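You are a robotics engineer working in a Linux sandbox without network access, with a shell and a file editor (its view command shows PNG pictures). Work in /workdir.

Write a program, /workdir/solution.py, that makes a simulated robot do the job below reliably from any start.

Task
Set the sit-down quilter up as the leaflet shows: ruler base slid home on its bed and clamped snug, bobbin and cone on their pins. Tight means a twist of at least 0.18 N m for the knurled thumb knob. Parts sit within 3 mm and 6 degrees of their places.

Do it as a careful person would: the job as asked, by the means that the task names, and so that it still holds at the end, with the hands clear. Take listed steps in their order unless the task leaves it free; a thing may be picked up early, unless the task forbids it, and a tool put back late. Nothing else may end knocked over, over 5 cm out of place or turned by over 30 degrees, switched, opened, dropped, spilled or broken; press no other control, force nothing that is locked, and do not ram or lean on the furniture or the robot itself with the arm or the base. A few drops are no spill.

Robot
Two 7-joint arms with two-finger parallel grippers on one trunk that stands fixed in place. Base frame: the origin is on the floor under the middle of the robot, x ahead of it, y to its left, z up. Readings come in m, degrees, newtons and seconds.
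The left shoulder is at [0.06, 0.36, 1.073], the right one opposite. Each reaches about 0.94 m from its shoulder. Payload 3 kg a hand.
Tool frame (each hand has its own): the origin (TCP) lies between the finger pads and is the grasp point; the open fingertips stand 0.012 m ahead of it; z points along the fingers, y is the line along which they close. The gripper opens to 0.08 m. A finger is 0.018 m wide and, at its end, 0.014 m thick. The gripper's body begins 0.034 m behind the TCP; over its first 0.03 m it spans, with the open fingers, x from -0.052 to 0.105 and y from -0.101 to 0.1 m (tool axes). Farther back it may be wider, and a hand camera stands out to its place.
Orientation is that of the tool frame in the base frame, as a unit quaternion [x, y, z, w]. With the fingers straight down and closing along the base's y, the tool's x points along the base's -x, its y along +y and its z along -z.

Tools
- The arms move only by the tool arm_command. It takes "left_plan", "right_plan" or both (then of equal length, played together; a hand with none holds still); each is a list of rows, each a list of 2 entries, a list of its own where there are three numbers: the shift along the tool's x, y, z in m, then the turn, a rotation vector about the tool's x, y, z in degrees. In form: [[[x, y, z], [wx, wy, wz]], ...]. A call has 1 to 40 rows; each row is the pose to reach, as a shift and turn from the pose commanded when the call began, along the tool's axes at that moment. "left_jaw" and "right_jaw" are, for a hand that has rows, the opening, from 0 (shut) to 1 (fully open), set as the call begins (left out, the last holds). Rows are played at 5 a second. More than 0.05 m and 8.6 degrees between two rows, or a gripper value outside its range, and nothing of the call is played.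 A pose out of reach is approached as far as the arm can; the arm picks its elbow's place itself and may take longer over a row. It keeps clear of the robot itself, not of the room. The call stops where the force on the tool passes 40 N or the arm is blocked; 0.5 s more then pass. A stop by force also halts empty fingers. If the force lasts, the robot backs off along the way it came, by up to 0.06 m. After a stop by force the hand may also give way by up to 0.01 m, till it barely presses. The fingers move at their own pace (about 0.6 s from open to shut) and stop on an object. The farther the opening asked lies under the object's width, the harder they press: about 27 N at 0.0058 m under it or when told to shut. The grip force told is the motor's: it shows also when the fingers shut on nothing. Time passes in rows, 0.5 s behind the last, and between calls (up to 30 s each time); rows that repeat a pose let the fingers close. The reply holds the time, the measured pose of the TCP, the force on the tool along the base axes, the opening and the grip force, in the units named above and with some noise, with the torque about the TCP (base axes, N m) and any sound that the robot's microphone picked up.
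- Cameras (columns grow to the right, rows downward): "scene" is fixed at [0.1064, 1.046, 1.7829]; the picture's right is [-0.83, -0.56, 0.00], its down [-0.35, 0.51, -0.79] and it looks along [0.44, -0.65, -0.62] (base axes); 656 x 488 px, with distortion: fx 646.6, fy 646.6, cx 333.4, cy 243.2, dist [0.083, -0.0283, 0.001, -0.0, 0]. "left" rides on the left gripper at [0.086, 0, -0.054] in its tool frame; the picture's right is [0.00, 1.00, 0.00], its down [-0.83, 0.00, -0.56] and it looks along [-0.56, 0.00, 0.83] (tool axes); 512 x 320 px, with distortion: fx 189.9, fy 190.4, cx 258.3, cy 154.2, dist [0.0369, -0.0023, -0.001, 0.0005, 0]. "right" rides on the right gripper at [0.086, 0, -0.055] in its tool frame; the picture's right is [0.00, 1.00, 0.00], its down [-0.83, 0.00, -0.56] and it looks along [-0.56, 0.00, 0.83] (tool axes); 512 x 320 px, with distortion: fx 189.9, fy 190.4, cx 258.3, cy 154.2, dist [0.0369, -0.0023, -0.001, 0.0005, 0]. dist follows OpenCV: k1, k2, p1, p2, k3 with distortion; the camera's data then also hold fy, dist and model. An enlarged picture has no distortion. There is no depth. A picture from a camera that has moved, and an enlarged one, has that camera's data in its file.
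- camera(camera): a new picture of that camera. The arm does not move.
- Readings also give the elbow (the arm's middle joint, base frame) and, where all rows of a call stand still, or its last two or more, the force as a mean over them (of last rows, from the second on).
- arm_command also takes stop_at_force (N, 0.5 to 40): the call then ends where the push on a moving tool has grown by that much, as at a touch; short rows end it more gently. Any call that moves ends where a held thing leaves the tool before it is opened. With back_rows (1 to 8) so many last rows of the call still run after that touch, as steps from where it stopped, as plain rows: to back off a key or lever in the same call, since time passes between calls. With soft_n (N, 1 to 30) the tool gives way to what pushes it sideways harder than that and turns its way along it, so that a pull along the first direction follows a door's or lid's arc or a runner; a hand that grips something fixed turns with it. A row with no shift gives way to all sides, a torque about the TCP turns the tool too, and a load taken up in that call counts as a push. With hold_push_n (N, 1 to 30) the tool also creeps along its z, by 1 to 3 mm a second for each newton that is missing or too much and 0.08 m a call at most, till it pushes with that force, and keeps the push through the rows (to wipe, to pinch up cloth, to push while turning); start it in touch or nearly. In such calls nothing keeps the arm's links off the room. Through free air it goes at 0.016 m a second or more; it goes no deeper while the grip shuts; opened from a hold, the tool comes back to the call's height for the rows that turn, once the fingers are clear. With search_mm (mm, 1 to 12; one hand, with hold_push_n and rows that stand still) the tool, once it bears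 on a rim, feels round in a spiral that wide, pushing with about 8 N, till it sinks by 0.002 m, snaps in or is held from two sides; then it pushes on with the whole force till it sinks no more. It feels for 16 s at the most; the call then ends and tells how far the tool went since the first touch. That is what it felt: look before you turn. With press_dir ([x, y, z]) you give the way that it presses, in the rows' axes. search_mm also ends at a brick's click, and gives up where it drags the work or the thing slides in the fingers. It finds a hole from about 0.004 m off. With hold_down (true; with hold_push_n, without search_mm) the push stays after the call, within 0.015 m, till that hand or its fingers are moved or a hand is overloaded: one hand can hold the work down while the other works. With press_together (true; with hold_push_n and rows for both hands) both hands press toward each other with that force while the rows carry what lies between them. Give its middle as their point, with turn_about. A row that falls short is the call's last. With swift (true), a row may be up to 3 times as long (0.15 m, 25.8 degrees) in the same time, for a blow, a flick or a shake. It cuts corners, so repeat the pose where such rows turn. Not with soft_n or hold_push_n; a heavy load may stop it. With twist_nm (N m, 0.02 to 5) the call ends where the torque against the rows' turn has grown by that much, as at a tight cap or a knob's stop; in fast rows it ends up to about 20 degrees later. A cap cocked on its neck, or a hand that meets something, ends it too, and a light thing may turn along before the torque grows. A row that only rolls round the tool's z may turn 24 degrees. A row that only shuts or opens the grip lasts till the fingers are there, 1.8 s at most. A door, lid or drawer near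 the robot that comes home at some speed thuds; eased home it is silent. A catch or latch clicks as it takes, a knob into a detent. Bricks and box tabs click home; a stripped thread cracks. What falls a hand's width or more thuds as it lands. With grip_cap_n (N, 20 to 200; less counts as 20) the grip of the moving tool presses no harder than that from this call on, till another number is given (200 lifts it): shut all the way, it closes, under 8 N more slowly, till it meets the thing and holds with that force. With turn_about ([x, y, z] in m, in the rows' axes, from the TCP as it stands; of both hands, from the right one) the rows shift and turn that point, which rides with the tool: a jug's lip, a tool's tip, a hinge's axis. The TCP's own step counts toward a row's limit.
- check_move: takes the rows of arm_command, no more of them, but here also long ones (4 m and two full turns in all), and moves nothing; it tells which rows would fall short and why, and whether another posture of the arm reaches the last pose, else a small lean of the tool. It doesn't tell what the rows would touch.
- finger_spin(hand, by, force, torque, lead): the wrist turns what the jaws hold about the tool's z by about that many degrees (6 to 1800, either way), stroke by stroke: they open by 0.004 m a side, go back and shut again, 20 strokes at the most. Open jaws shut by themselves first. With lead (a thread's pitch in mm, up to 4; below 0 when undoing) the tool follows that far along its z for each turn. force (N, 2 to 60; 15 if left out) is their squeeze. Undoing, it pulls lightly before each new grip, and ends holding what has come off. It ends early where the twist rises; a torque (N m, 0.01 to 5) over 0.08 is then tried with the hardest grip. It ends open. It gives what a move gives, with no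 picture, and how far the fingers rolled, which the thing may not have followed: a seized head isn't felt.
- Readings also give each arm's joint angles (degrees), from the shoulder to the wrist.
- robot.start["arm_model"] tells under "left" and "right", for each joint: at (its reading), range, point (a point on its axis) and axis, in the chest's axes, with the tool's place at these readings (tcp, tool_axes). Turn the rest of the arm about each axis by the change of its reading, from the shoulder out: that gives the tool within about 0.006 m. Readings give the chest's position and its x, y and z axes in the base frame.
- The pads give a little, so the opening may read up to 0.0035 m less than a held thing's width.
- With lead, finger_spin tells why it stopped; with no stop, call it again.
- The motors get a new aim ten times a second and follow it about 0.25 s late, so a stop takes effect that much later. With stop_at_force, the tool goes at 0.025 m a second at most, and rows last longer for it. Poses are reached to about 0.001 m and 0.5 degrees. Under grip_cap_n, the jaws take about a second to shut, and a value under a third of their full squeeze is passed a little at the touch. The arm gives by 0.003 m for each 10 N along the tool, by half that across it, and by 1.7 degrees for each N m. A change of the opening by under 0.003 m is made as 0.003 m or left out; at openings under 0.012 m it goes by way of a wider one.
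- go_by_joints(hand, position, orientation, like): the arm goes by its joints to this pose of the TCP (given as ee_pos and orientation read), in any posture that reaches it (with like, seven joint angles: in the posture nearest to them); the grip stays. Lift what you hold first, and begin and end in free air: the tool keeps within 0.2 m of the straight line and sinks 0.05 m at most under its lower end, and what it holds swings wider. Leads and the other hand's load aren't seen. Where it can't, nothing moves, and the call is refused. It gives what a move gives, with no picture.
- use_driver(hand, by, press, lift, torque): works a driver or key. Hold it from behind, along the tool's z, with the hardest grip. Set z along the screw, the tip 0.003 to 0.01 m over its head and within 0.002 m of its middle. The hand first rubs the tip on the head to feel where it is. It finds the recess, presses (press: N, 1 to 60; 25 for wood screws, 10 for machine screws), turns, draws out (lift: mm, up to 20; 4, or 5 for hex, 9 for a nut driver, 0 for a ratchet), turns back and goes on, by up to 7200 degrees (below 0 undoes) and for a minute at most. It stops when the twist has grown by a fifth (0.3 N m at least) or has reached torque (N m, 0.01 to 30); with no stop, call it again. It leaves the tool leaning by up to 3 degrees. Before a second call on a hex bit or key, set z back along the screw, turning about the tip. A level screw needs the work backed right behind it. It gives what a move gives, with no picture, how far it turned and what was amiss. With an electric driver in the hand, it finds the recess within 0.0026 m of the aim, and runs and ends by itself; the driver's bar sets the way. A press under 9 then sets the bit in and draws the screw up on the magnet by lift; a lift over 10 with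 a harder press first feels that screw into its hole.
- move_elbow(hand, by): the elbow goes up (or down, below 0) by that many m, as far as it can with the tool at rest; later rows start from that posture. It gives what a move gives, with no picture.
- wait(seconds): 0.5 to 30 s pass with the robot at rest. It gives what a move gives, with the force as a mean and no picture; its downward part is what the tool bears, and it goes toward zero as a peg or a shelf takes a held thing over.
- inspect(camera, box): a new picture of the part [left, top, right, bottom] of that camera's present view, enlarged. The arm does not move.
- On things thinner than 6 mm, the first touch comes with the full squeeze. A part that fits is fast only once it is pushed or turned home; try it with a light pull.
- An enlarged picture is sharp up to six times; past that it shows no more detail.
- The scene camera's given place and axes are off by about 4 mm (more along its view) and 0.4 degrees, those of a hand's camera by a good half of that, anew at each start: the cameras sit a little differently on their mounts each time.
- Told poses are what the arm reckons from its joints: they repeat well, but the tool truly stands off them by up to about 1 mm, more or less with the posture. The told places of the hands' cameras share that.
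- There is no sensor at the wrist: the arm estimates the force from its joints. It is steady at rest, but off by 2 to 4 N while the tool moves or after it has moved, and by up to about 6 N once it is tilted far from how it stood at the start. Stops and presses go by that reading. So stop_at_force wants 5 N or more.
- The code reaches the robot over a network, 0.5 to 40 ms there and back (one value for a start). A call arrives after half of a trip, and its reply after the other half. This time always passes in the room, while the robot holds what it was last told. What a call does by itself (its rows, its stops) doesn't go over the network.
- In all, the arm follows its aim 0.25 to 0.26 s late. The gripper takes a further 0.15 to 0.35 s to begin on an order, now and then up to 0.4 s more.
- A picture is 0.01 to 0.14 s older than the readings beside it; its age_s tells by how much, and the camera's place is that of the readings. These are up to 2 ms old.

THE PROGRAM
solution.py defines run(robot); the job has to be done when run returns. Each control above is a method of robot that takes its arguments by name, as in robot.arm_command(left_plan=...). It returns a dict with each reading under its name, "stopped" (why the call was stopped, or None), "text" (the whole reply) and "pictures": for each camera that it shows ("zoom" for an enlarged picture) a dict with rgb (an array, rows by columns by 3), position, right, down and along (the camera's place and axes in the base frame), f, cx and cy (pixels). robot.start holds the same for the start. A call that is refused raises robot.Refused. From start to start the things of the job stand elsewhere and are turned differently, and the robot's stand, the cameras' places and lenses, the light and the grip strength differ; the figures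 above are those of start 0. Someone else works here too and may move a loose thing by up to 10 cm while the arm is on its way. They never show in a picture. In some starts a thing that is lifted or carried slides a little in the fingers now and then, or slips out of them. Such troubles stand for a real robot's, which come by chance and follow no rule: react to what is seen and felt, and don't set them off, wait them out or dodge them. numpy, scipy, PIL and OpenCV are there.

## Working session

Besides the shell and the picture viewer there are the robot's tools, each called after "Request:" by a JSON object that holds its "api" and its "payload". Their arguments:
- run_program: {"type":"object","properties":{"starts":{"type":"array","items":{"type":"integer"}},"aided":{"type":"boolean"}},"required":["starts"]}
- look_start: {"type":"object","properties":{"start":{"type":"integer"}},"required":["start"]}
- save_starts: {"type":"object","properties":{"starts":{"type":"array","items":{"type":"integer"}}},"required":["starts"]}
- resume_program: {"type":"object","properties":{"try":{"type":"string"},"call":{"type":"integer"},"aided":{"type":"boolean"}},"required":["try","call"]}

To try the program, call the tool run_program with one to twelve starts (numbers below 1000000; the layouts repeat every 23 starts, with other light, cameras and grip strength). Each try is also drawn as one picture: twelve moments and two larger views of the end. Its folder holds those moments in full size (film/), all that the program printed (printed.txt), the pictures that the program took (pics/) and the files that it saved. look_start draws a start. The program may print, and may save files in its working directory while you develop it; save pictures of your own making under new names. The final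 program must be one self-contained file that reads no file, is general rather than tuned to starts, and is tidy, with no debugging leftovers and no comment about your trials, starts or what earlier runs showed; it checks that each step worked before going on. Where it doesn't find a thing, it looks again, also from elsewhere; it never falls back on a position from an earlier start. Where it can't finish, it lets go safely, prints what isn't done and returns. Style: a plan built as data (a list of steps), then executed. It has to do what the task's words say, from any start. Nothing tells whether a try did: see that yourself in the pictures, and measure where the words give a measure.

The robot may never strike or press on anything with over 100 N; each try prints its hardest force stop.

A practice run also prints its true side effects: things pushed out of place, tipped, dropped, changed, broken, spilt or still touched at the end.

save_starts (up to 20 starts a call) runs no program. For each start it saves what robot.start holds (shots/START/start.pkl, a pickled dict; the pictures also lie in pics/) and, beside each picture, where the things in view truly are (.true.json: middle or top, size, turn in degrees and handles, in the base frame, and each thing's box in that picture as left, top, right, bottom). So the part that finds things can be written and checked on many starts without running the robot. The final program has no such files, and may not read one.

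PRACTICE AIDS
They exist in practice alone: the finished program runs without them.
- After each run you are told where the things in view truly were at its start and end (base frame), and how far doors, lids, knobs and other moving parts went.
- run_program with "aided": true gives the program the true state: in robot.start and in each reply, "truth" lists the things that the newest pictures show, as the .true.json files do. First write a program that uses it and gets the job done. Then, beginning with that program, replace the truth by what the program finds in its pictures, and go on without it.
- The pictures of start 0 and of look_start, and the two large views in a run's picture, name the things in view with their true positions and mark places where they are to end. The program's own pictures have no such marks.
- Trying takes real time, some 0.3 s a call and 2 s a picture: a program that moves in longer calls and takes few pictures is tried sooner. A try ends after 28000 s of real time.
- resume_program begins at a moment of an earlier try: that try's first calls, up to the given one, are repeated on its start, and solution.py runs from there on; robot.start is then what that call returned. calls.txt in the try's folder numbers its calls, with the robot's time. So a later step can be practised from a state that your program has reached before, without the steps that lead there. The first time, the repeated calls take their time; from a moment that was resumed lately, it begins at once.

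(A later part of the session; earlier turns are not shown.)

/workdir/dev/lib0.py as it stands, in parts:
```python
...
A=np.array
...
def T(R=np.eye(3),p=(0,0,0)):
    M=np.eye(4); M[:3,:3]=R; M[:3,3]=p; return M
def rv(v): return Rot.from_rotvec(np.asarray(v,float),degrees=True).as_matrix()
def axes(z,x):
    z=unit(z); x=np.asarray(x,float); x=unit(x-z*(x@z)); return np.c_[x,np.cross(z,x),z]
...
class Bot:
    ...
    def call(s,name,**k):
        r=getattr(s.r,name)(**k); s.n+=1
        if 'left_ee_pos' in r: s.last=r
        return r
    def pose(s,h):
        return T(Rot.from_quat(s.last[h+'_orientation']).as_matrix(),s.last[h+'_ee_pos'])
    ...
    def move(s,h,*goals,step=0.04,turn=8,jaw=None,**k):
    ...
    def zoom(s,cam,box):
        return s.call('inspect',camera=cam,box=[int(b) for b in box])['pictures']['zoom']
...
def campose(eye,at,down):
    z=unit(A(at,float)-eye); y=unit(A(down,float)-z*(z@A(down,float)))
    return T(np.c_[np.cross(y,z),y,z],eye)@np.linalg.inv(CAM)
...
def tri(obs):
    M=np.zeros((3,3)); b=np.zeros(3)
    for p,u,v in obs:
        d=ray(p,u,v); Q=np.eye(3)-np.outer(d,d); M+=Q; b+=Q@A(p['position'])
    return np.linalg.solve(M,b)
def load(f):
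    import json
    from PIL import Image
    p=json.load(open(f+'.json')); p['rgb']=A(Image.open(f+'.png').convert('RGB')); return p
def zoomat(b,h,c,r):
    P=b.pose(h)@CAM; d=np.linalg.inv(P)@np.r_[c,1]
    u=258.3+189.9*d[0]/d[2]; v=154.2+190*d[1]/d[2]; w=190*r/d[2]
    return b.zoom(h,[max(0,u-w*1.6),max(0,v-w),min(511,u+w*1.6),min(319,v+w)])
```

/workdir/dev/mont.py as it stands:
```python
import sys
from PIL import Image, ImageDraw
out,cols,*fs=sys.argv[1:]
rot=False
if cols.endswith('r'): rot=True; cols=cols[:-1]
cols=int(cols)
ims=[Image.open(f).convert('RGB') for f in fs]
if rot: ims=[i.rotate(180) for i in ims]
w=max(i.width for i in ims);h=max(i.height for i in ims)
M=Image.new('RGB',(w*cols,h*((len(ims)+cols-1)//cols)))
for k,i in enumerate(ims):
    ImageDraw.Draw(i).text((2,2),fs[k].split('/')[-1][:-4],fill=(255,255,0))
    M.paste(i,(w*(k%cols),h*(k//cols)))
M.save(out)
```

View /workdir/pics/b.png

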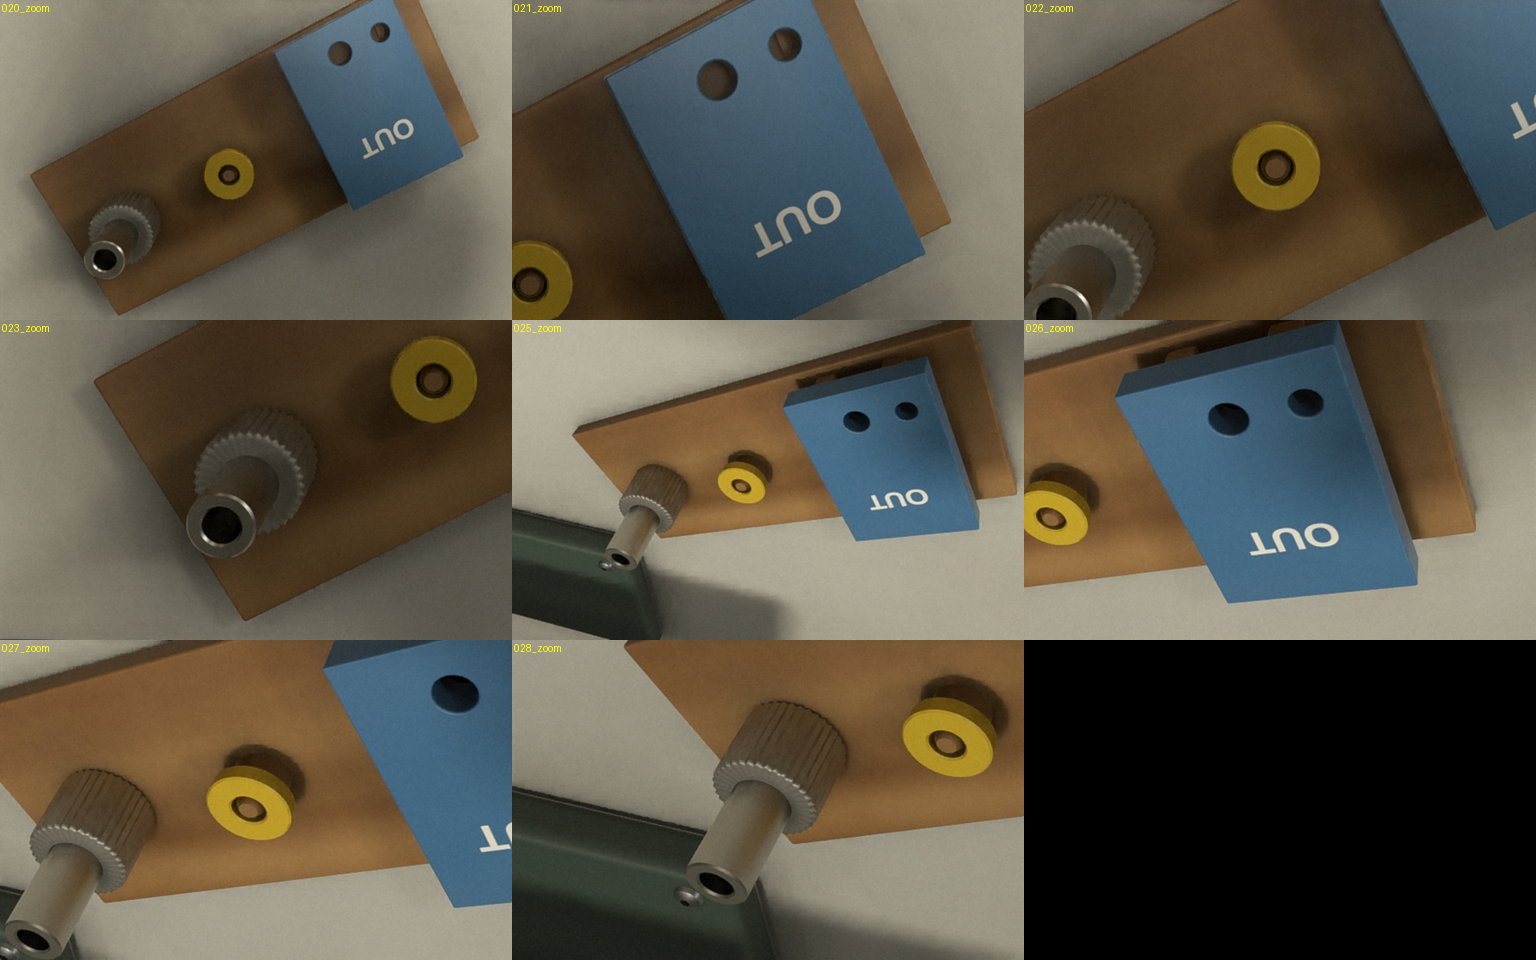

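View /workdir/pics/c.png

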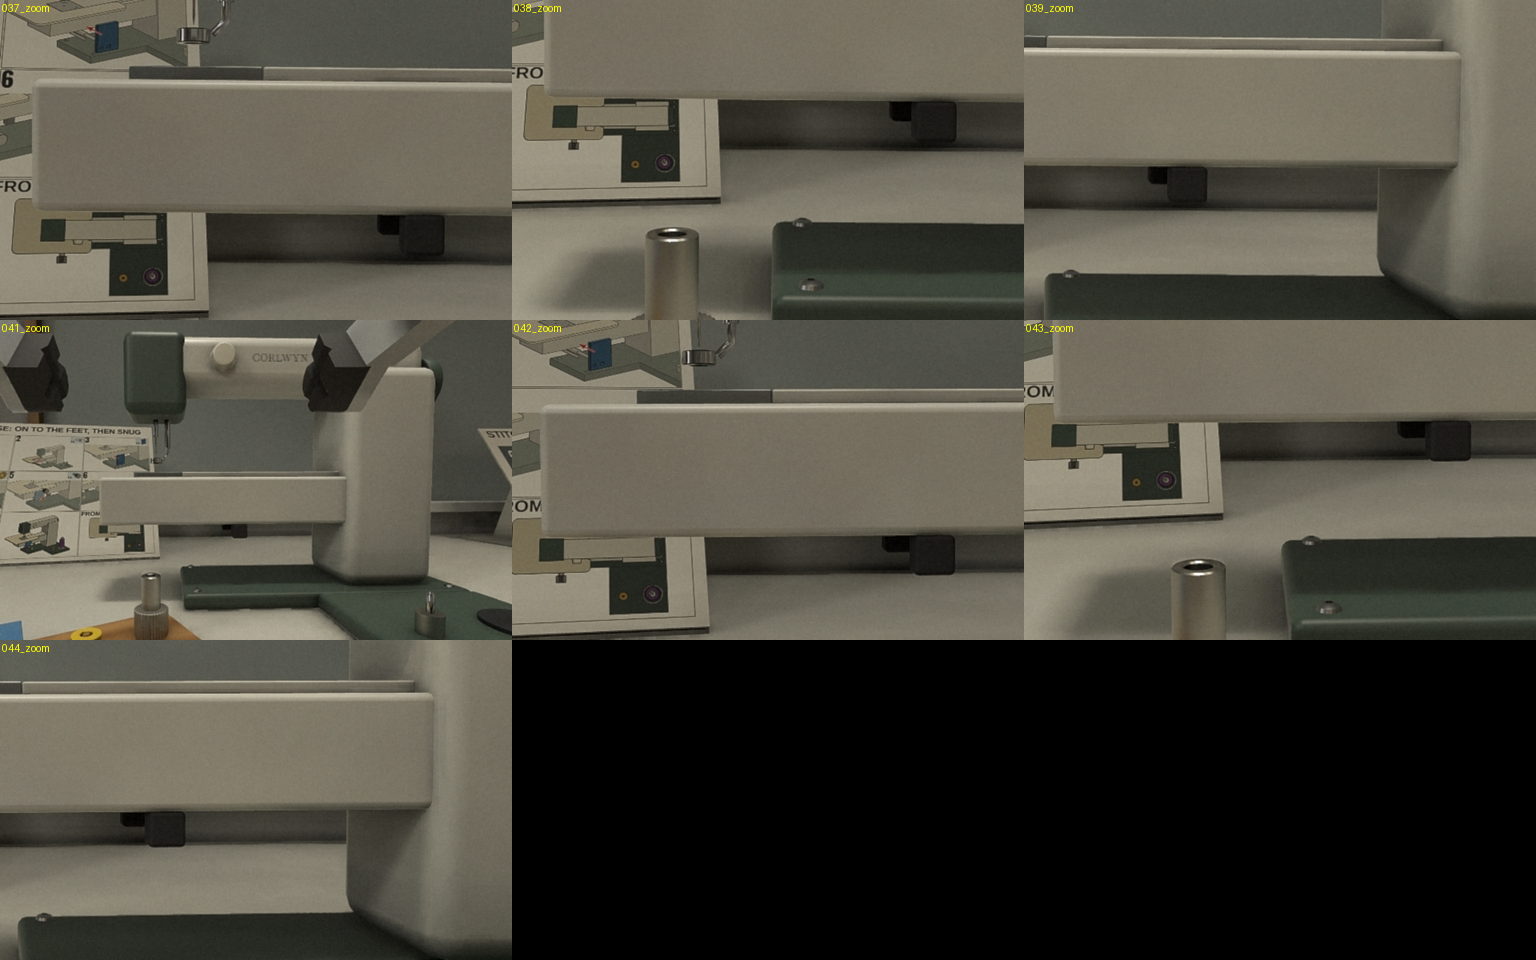

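```bash
cd /workdir/dev; cat > t1.py <<'E'
from lib0 import *
np.set_printoptions(precision=4,suppress=True)
L=lambda n: load('../runs/004_start0/pics/%03d_zoom'%n)
def R(n,u,v): return (L(n),511-u%512,319-v%320)
def N(n,u,v): return (L(n),u%512,v%320)
print('needle plate seam top front',tri([R(31,1283,111),R(37,263,68)]))
print('needle plate seam bottom front',tri([R(31,1283,123),R(37,263,80)]))
print('bed bottom corner',tri([R(31,1061,248),R(37,36,209)]))
print('bed top corner',tri([R(31,1043,141),R(37,33,86)]))
print('bed bottom column',tri([R(33,438,524),R(39,1459,166)]))
print('foot',tri([R(31,1416,281),R(37,400,254)]),tri([R(31,1459,281),R(37,444,254)]))
print('screw',tri([R(32,1832,312),R(38,812,285)]))
print('stud tip',tri([N(4,1425,31),N(9,1440,421),N(13,1259,698)]))
print('guide tip',tri([N(4,1355,77),N(9,1359,456),N(13,1251,763)]))
print('stud shoulder',tri([N(4,1401,167),N(9,1405,521),N(13,1352,789)]))
print('stud root',tri([N(3,840,193),N(8,835,546),N(12,822,843)]))
print('guide root',tri([N(3,788,186),N(8,789,541),N(12,778,856)]))
print('slot corner',tri([N(3,699,92),N(8,695,362)]),tri([N(4,1222,163),N(9,1223,380)]))
print('hook',tri([N(3,920,170),N(8,911,510),N(12,887,779)]),tri([N(3,991,177),N(8,985,515),N(12,955,752)]))
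print('bracket top',tri([N(3,757,202),N(8,757,572),N(12,760,890)]),tri([N(3,890,217),N(8,882,577),N(12,865,862)]))
E
python3 t1.py
```

```text
needle plate seam top front [0.8011 0.1173 0.887 ]
needle plate seam bottom front [0.8007 0.1172 0.8822]
bed bottom corner [0.7926 0.2066 0.8305]
bed top corner [0.7932 0.2073 0.8787]
bed bottom column [ 0.7908 -0.0668  0.8305]
foot [0.7919 0.0625 0.8137] [0.7916 0.045  0.8139]
screw [0.7816 0.1022 0.7593]
stud tip [0.6719 0.5321 0.8151]
guide tip [0.6851 0.5117 0.815 ]
stud shoulder [0.7108 0.5265 0.816 ]
stud root [0.7928 0.5141 0.8167]
guide root [0.79   0.4968 0.8165]
slot corner [0.7745 0.4612 0.7425] [0.7148 0.4693 0.7455]
hook [0.7895 0.5433 0.8041] [0.791  0.5692 0.8053]
bracket top [0.7926 0.486  0.8262] [0.7967 0.5298 0.8278]
```

```bash
cd /workdir/dev; cat > e3.py <<'E'
def run(robot):
    b=Bot(robot)
    h='right'
    for eye,c,dn in [([0.70,-0.1,1.15],[0.72,-0.1,0.76],[1,0,0]),([0.56,-0.11,0.93],[0.68,-0.11,0.77],[1,0,0]),([0.56,-0.0,0.90],[0.68,-0.08,0.77],[1,-0.5,0])]:
        b.move(h,campose(A(eye),c,dn))
        zoomat(b,h,[0.70,-0.11,0.76],0.11); zoomat(b,h,[0.68,-0.065,0.77],0.03); zoomat(b,h,[0.68,-0.15,0.78],0.05); zoomat(b,h,[0.618,0.018,0.745],0.03); zoomat(b,h,[0.682,-0.239,0.79],0.07)
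    b.move(h,T(axes([0,0,-1],[-1,0,0]),[0.5,-0.2,1.1]))
    b.move('left',T(axes([0,0,-1],[-1,0,0]),[0.45,0.2,1.05]))
    c=A([0.45,0.2,1.12])
    b.move(h,campose(A([0.45,-0.22,1.08]),c,[0,0,1]))
    for yaw in (0,-45,-90,90):
        b.move('left',T(rv([0,0,yaw])@axes([0,0,-1],[-1,0,0]),[0.45,0.2,1.05]))
        zoomat(b,h,c+[0,0,0.05],0.16);zoomat(b,h,c+[0,0,-0.02],0.075)
        print(b.pose('left').tolist())
E
cat lib0.py e3.py > ../solution.py
```

```text
(no output)
```

Request:
{"api": "run_program", "payload": {"starts": [0], "aided": true}}

```text
start 0: the program ran to its end; ended at 23 s after 33 calls; force stops 0; side effects: none; picture: runs/005_start0/film.png
truly, at the start (base frame, m): slotted ruler base middle [0.759, 0.491, 0.783], turned 82.0 degrees; clamp jaw middle [0.649, 0.255, 0.761], turned -62.0 degrees; thrust washer middle [0.68, 0.195, 0.758], turned -62.0 degrees; brass bobbin middle [0.618, 0.018, 0.745], turned -83.0 degrees; quilting thread cone middle [0.682, -0.239, 0.79], turned 164.0 degrees; knurled thumb knob middle [0.704, 0.149, 0.772], turned -62.0 degrees
truly, at the end (base frame, m): slotted ruler base middle [0.759, 0.491, 0.783], turned 82.0 degrees; clamp jaw middle [0.649, 0.255, 0.761], turned -62.0 degrees; thrust washer middle [0.68, 0.195, 0.758], turned -62.0 degrees; brass bobbin middle [0.618, 0.018, 0.745], turned -83.0 degrees; quilting thread cone middle [0.682, -0.239, 0.79], turned 164.0 degrees; knurled thumb knob middle [0.704, 0.149, 0.772], turned -62.0 degrees; small ribbed board middle [0.675, 0.206, 0.75], turned -62.0 degrees
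[0.6948, -0.1125, 1.0832] err [-50.7 -12.5  24. ] 7.4 F [-1.6, -0.1, 0.6] M [0.01, -0.26, -0.05] gap 0.0801 0.1 q [16.9, 52.6, 4.8, 34.0, 4.6, 116.0, 21.6] 
7 right 4.2 [0.6472, -0.1098, 0.881] err [-1.2  0.2  1. ] 0.5 F [0.6, -0.2, -0.2] M [-0.15, 0.06, 0.07] gap 0.0801 0.1 q [21.2, 28.3, 2.1, 109.3, -2.6, 40.2, 25.2] 
13 right 5.5 [0.6447, -0.0473, 0.8669] err [ 0.8 -0.3 -0.6] 0.3 F [1.1, 0.6, -0.3] M [-0.09, 0.1, -0.07] gap 0.0801 0.0 q [39.9, 34.8, -10.0, 101.3, -13.7, 44.8, 67.3] 
19 right 8.4 [0.4996, -0.1999, 1.099] err [-0.4  0.1 -1. ] 0.4 F [0.1, -0.3, -0.6] M [-0.14, 0.06, 0.09] gap 0.0801 0.1 q [30.1, -15.1, -9.3, 130.8, -3.0, 64.1, 22.1] 
20 left 9.8 [0.4506, 0.1998, 1.0496] err [ 0.6 -0.2 -0.4] 0.1 F [0.8, 1.0, -0.5] M [-0.23, 0.19, 0.22] gap 0.0801 0.0 q [8.1, -20.9, 13.6, 143.4, 5.6, 57.1, 17.8] 
21 right 13.8 [0.45, -0.1321, 1.1301] err [ 0.  -0.8  0.7] 0.6 F [0.4, -0.9, -1.6] M [0.13, 0.18, 0.17] gap 0.0801 0.1 q [79.4, -50.8, -58.5, 151.2, 25.4, 34.2, -86.2] 
22 left 14.5 [0.4496, 0.1995, 1.0498] err [-0.4 -0.5 -0.2] 0.0 F [0.2, 0.7, 0.6] M [-0.02, 0.14, 0.31] gap 0.0801 0.1 q [8.2, -21.1, 13.6, 143.6, 5.8, 57.1, 17.8] 
[[-1.0, 0.0, 0.0, 0.4496], [0.0, 1.0, 0.0, 0.1995], [0.0, 0.0, -1.0, 1.0498], [0.0, 0.0, 0.0, 1.0]]
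25 left 16.2 [0.4505, 0.2, 1.0502] err [0.5 0.  0.2] 0.3 F [-0.1, -0.2, -0.5] M [0.05, 0.03, 0.27] gap 0.0801 0.0 q [15.0, -20.6, 6.9, 143.5, 3.0, 57.0, -25.3] 
[[-0.7035959426288928, 0.7105998570221619, -0.0007698806684963833, 0.4505], [0.7105998570221619, 0.7035939429388448, -0.0018457139143432774, 0.2], [-0.0007698806684963833, -0.0018457139143432774, -0.9999980003099523, 1.0502], [0.0, 0.0, 0.0, 1.0]]
28 left 17.9 [0.4496, 0.2011, 1.0501] err [-0.4  1.1  0.1] 0.2 F [0.6, 0.7, -0.7] M [-0.06, -0.01, 0.11] gap 0.0801 0.0 q [21.6, -20.5, 0.6, 143.6, 0.2, 57.0, -67.8] 
[[-0.0028278455258121324, 0.999994998504553, -0.0014164235106296785, 0.4496], [0.999994998504553, 0.002829846123990988, 0.0014124223142719676, 0.2011], [0.0014164235106296785, -0.0014124223142719676, -0.9999979994018212, 1.0501], [0.0, 0.0, 0.0, 1.0]]
31 left 23.1 [0.45, 0.1997, 1.0495] err [ 0.  -0.3 -0.5] 0.4 F [0.7, 0.3, -0.3] M [0.0, 0.06, 0.15] gap 0.0801 0.0 q [-5.7, -22.8, 26.8, 143.3, 11.9, 57.9, 103.2] 
[[0.0070660436348670645, -0.9999740292430724, -0.001418402878358968, 0.45], [-0.9999740292430724, -0.007068041385399964, 0.0014084141256944685, 0.1997], [-0.001418402878358968, 0.0014084141256944685, -0.9999980022494672, 1.0495], [0.0, 0.0, 0.0, 1.0]]
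```

```bash
cd /workdir; P=runs/005_start0/pics; F=($P/*zoom.png); python3 dev/mont.py pics/b.png 4 ${F[0]} ${F[1]} ${F[2]} ${F[4]} ${F[5]} ${F[6]} ${F[7]} ${F[9]} ${F[10]} ${F[11]} ${F[12]} ${F[13]}; python3 dev/mont.py pics/c.png 4r ${F[@]:15}
```

```text
(no output)
```

View /workdir/pics/b.png

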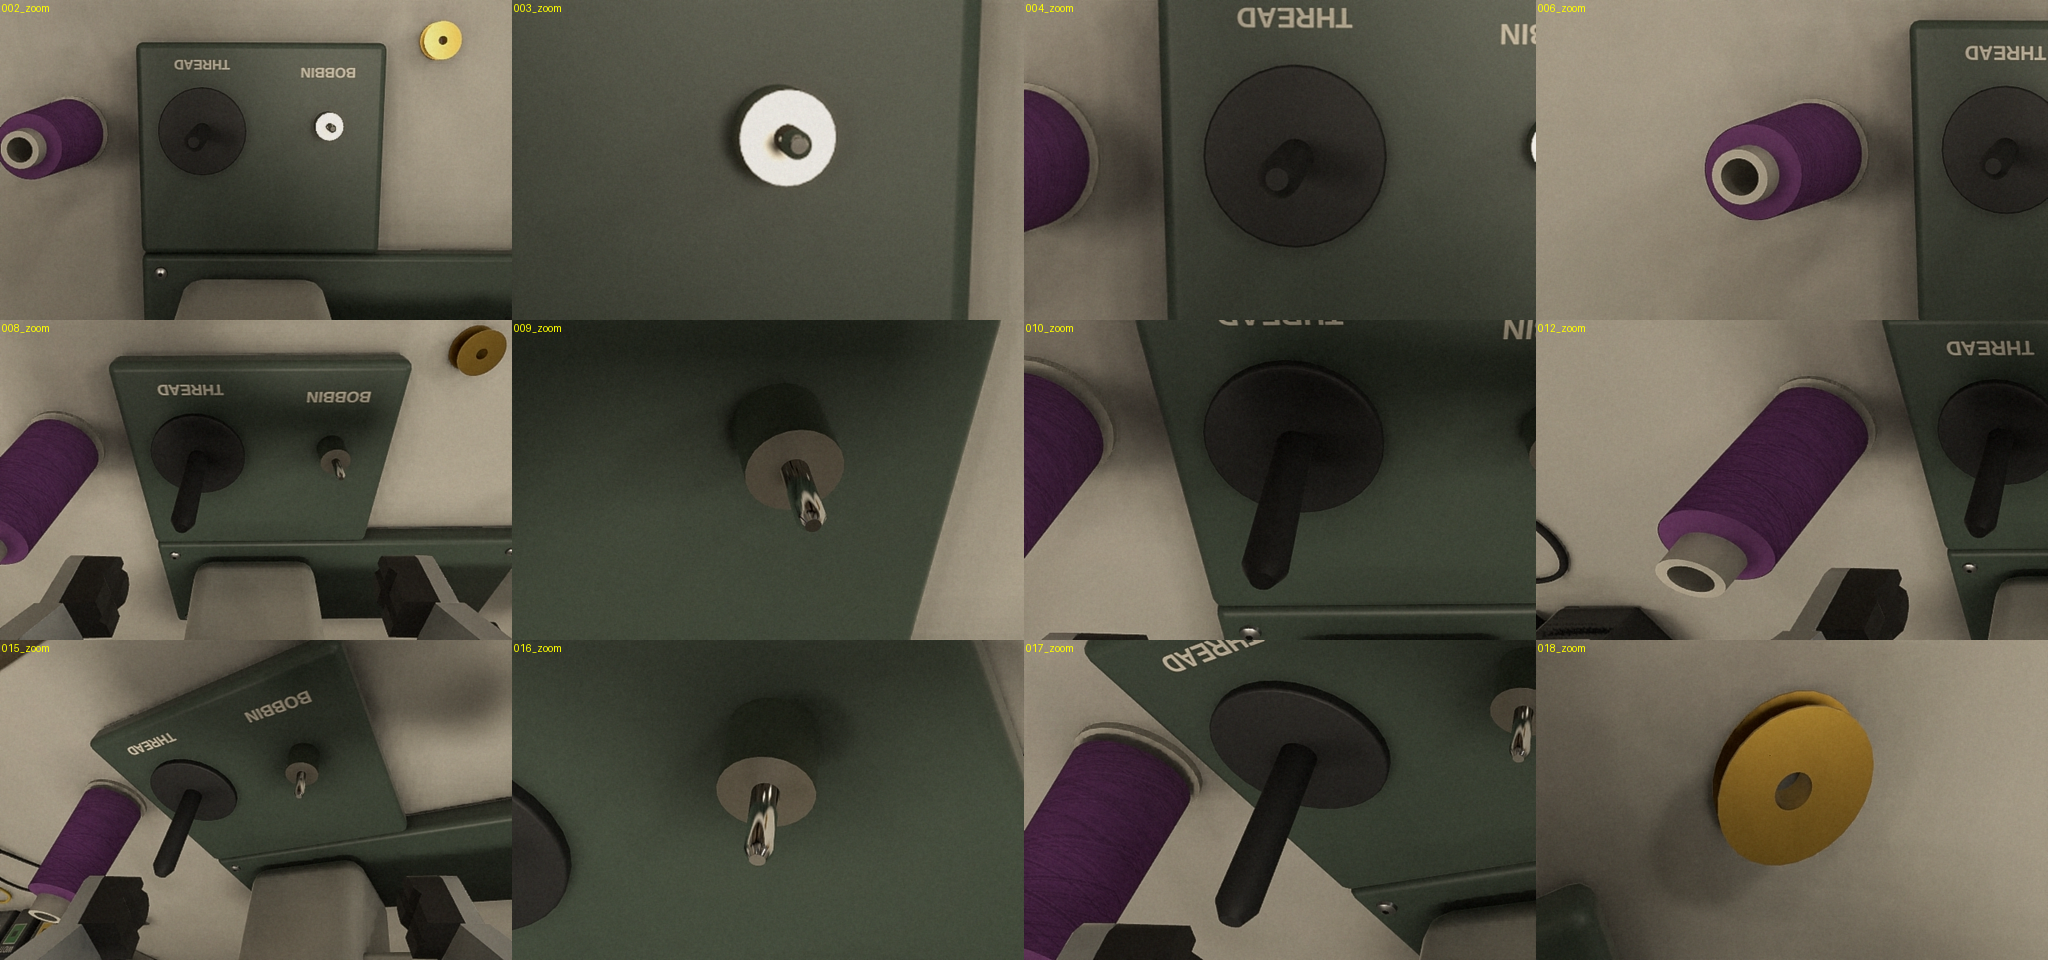

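View /workdir/pics/c.png

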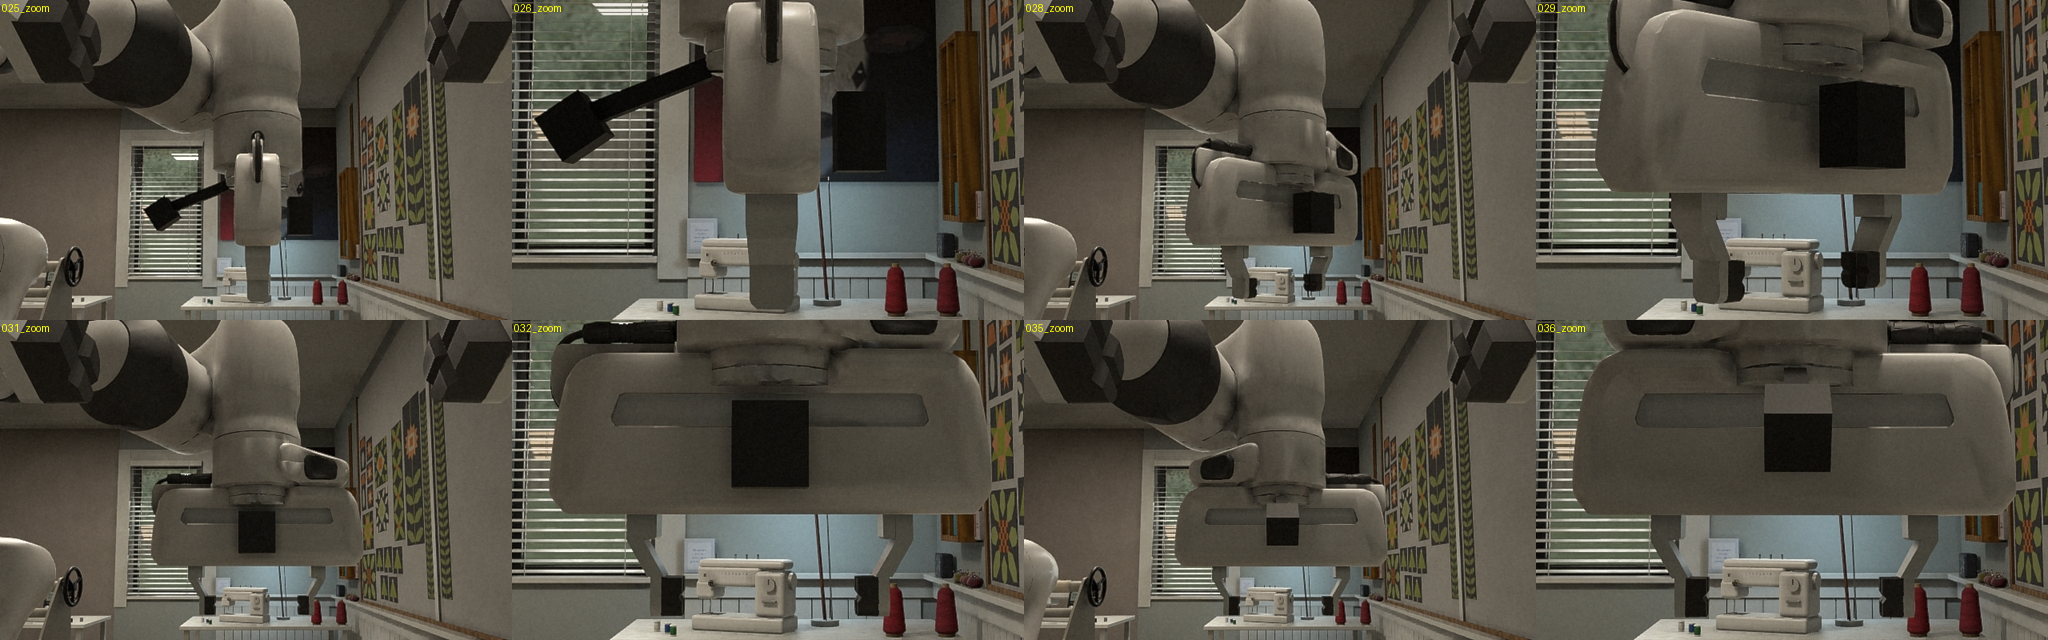

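```bash
cd /workdir/dev; cat > e4.py <<'E'
def run(robot):
    b=Bot(robot)
    h='right'
    b.move('left',T(axes([0,0,-1],[-1,0,0]),[0.45,0.1,1.05]))
    c=A([0.45,0.1,1.05])
    b.move(h,campose(A([0.45,-0.16,1.03]),c+[0,0,0.02],[0,0,1]))
    for yaw in (-30,-90):
        b.move('left',T(rv([0,0,yaw])@axes([0,0,-1],[-1,0,0]),[0.45,0.1,1.05]))
        P=b.pose('left')
        for s in (-1,1): zoomat(b,h,(P@[0,s*0.045,-0.005,1])[:3],0.03)
        print(b.pose('left').tolist())
    b.move('left',b.pose('left'),jaw=0.0); b.move('left',b.pose('left'))
    zoomat(b,h,c,0.035)
    b.zoom('left',[200,200,316,275])
    b.move('left',b.pose('left'),jaw=0.5); b.move('left',b.pose('left'))
    b.zoom('left',[170,180,346,290])
    b.zoom('right',[110,190,200,270]); b.zoom('right',[316,190,406,270])
    for k in range(3):
        print(b.call('check_move',left_plan=[[[0,0,0.5*k],[0,0,0]]])['text'])
    print(b.call('wait',seconds=0.5)['text'])
E
cat lib0.py e4.py > ../solution.py
```

```text
(no output)
```

Request:
{"api": "run_program", "payload": {"starts": [0], "aided": true}}

```text
start 0: the program ran to its end; ended at 14 s after 21 calls; force stops 0; side effects: none; picture: runs/006_start0/film.png
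truly, at the start (base frame, m): slotted ruler base middle [0.759, 0.491, 0.783], turned 82.0 degrees; clamp jaw middle [0.649, 0.255, 0.761], turned -62.0 degrees; thrust washer middle [0.68, 0.195, 0.758], turned -62.0 degrees; brass bobbin middle [0.618, 0.018, 0.745], turned -83.0 degrees; quilting thread cone middle [0.682, -0.239, 0.79], turned 164.0 degrees; knurled thumb knob middle [0.704, 0.149, 0.772], turned -62.0 degrees
truly, at the end (base frame, m): slotted ruler base middle [0.759, 0.491, 0.783], turned 82.0 degrees; clamp jaw middle [0.649, 0.255, 0.761], turned -62.0 degrees; thrust washer middle [0.68, 0.195, 0.758], turned -62.0 degrees; brass bobbin middle [0.618, 0.018, 0.745], turned -83.0 degrees; quilting thread cone middle [0.682, -0.239, 0.79], turned 164.0 degrees; knurled thumb knob middle [0.704, 0.149, 0.772], turned -62.0 degrees; small ribbed board middle [0.675, 0.206, 0.75], turned -62.0 degrees
1 q [60.4, -20.7, -36.4, 146.7, 73.8, 47.3, -120.2] 
3 left 6.5 [0.4501, 0.1, 1.05] err [0.1 0.  0. ] 0.2 F [0.5, 0.6, 0.0] M [0.0, 0.12, 0.03] gap 0.0801 0.0 q [14.6, -12.7, 18.4, 135.4, 4.8, 56.8, -0.2] 
[[-0.8649022689823803, 0.5019400313962331, -0.0005196066577600758, 0.4501], [0.5019400313962331, 0.864900270495235, -0.0019305385822932046, 0.1], [-0.0005196066577600758, -0.0019305385822932046, -0.9999980015128548, 1.05], [0.0, 0.0, 0.0, 1.0]]
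6 left 8.6 [0.4502, 0.1, 1.05] err [0.2 0.  0. ] 0.1 F [-0.4, 0.2, 0.2] M [0.01, -0.07, 0.2] gap 0.0801 0.0 q [20.6, -12.3, 12.6, 135.3, 3.2, 56.9, -58.7] 
[[-0.0014124265568155902, 0.999998002225521, -0.001414424331294938, 0.4502], [0.999998002225521, 0.0014144243312948202, 0.001412426556815708, 0.1], [0.001414424331294938, -0.001412426556815708, -0.999998002225521, 1.05], [0.0, 0.0, 0.0, 1.0]]
9 left 10.3 [0.4502, 0.1001, 1.0499] err [ 0.   0.1 -0.1] 0.1 F [-0.4, 0.3, 0.3] M [0.02, -0.06, 0.19] gap 0.0 17.2 q [20.6, -12.3, 12.6, 135.3, 3.2, 56.9, -58.6] 
10 left 11.0 [0.4502, 0.1001, 1.0499] err [0. 0. 0.] 0.0 F [-0.5, 0.3, 0.2] M [0.01, -0.07, 0.19] gap 0.0 16.7 q [20.6, -12.3, 12.6, 135.3, 3.2, 56.9, -58.6] 
13 left 12.2 [0.4502, 0.1001, 1.0499] err [0. 0. 0.] 0.0 F [-0.6, 0.2, 0.3] M [0.03, -0.07, 0.2] gap 0.04 0.0 q [20.6, -12.3, 12.6, 135.3, 3.2, 56.9, -58.6] 
14 left 12.9 [0.4502, 0.1001, 1.0499] err [0. 0. 0.] 0.0 F [-0.5, 0.3, 0.2] M [0.01, -0.07, 0.2] gap 0.04 0.0 q [20.6, -12.3, 12.6, 135.3, 3.2, 56.9, -58.6] 
every row is in reach
every row is in reach
left hand would fall short: row 1 (row 1: joint 2 at its end (1 is at the shoulder); short by 0.302 m and 0.0 degrees; no clear posture reaches the last pose from here)
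t: 13.9
left_ee_pos: [0.4502, 0.1001, 1.0499]
left_orientation: [0.706, 0.708, 0.0, -0.001]
left_force: [-0.5, 0.3, 0.1]
left_mean force: [-0.51, 0.23, 0.17]
left_wrist_torque: [0.01, -0.07, 0.21]
left_finger_gap: 0.04
left_grasp_force: 0.0
left_joint angles: [20.6, -12.3, 12.6, 135.3, 3.2, 56.9, -58.6]
left_elbow: [0.064, 0.3391, 1.3992]
right_ee_pos: [0.4506, -0.0742, 1.0849]
right_orientation: [-0.597, 0.599, 0.378, 0.377]
right_force: [0.4, -1.8, 1.0]
right_mean force: [0.44, -1.79, 0.89]
right_wrist_torque: [-0.05, 0.18, 0.04]
right_finger_gap: 0.0801
right_grasp_force: 0.1
right_joint angles: [60.3, -20.8, -36.4, 146.7, 73.7, 47.2, -120.0]
right_elbow: [0.078, -0.4279, 1.3918]
chest position: [-0.0002, 0.0001, 1.0731]
chest axes: [[1.0, 0.0, 0.0], [0.0, 1.0, 0.0], [0.0, 0.0, 1.0]]
```

```bash
cd /workdir; P=runs/006_start0/pics; F=($P/*zoom.png); python3 dev/mont.py pics/c.png 3r ${F[@]}
```

```text
(no output)
```

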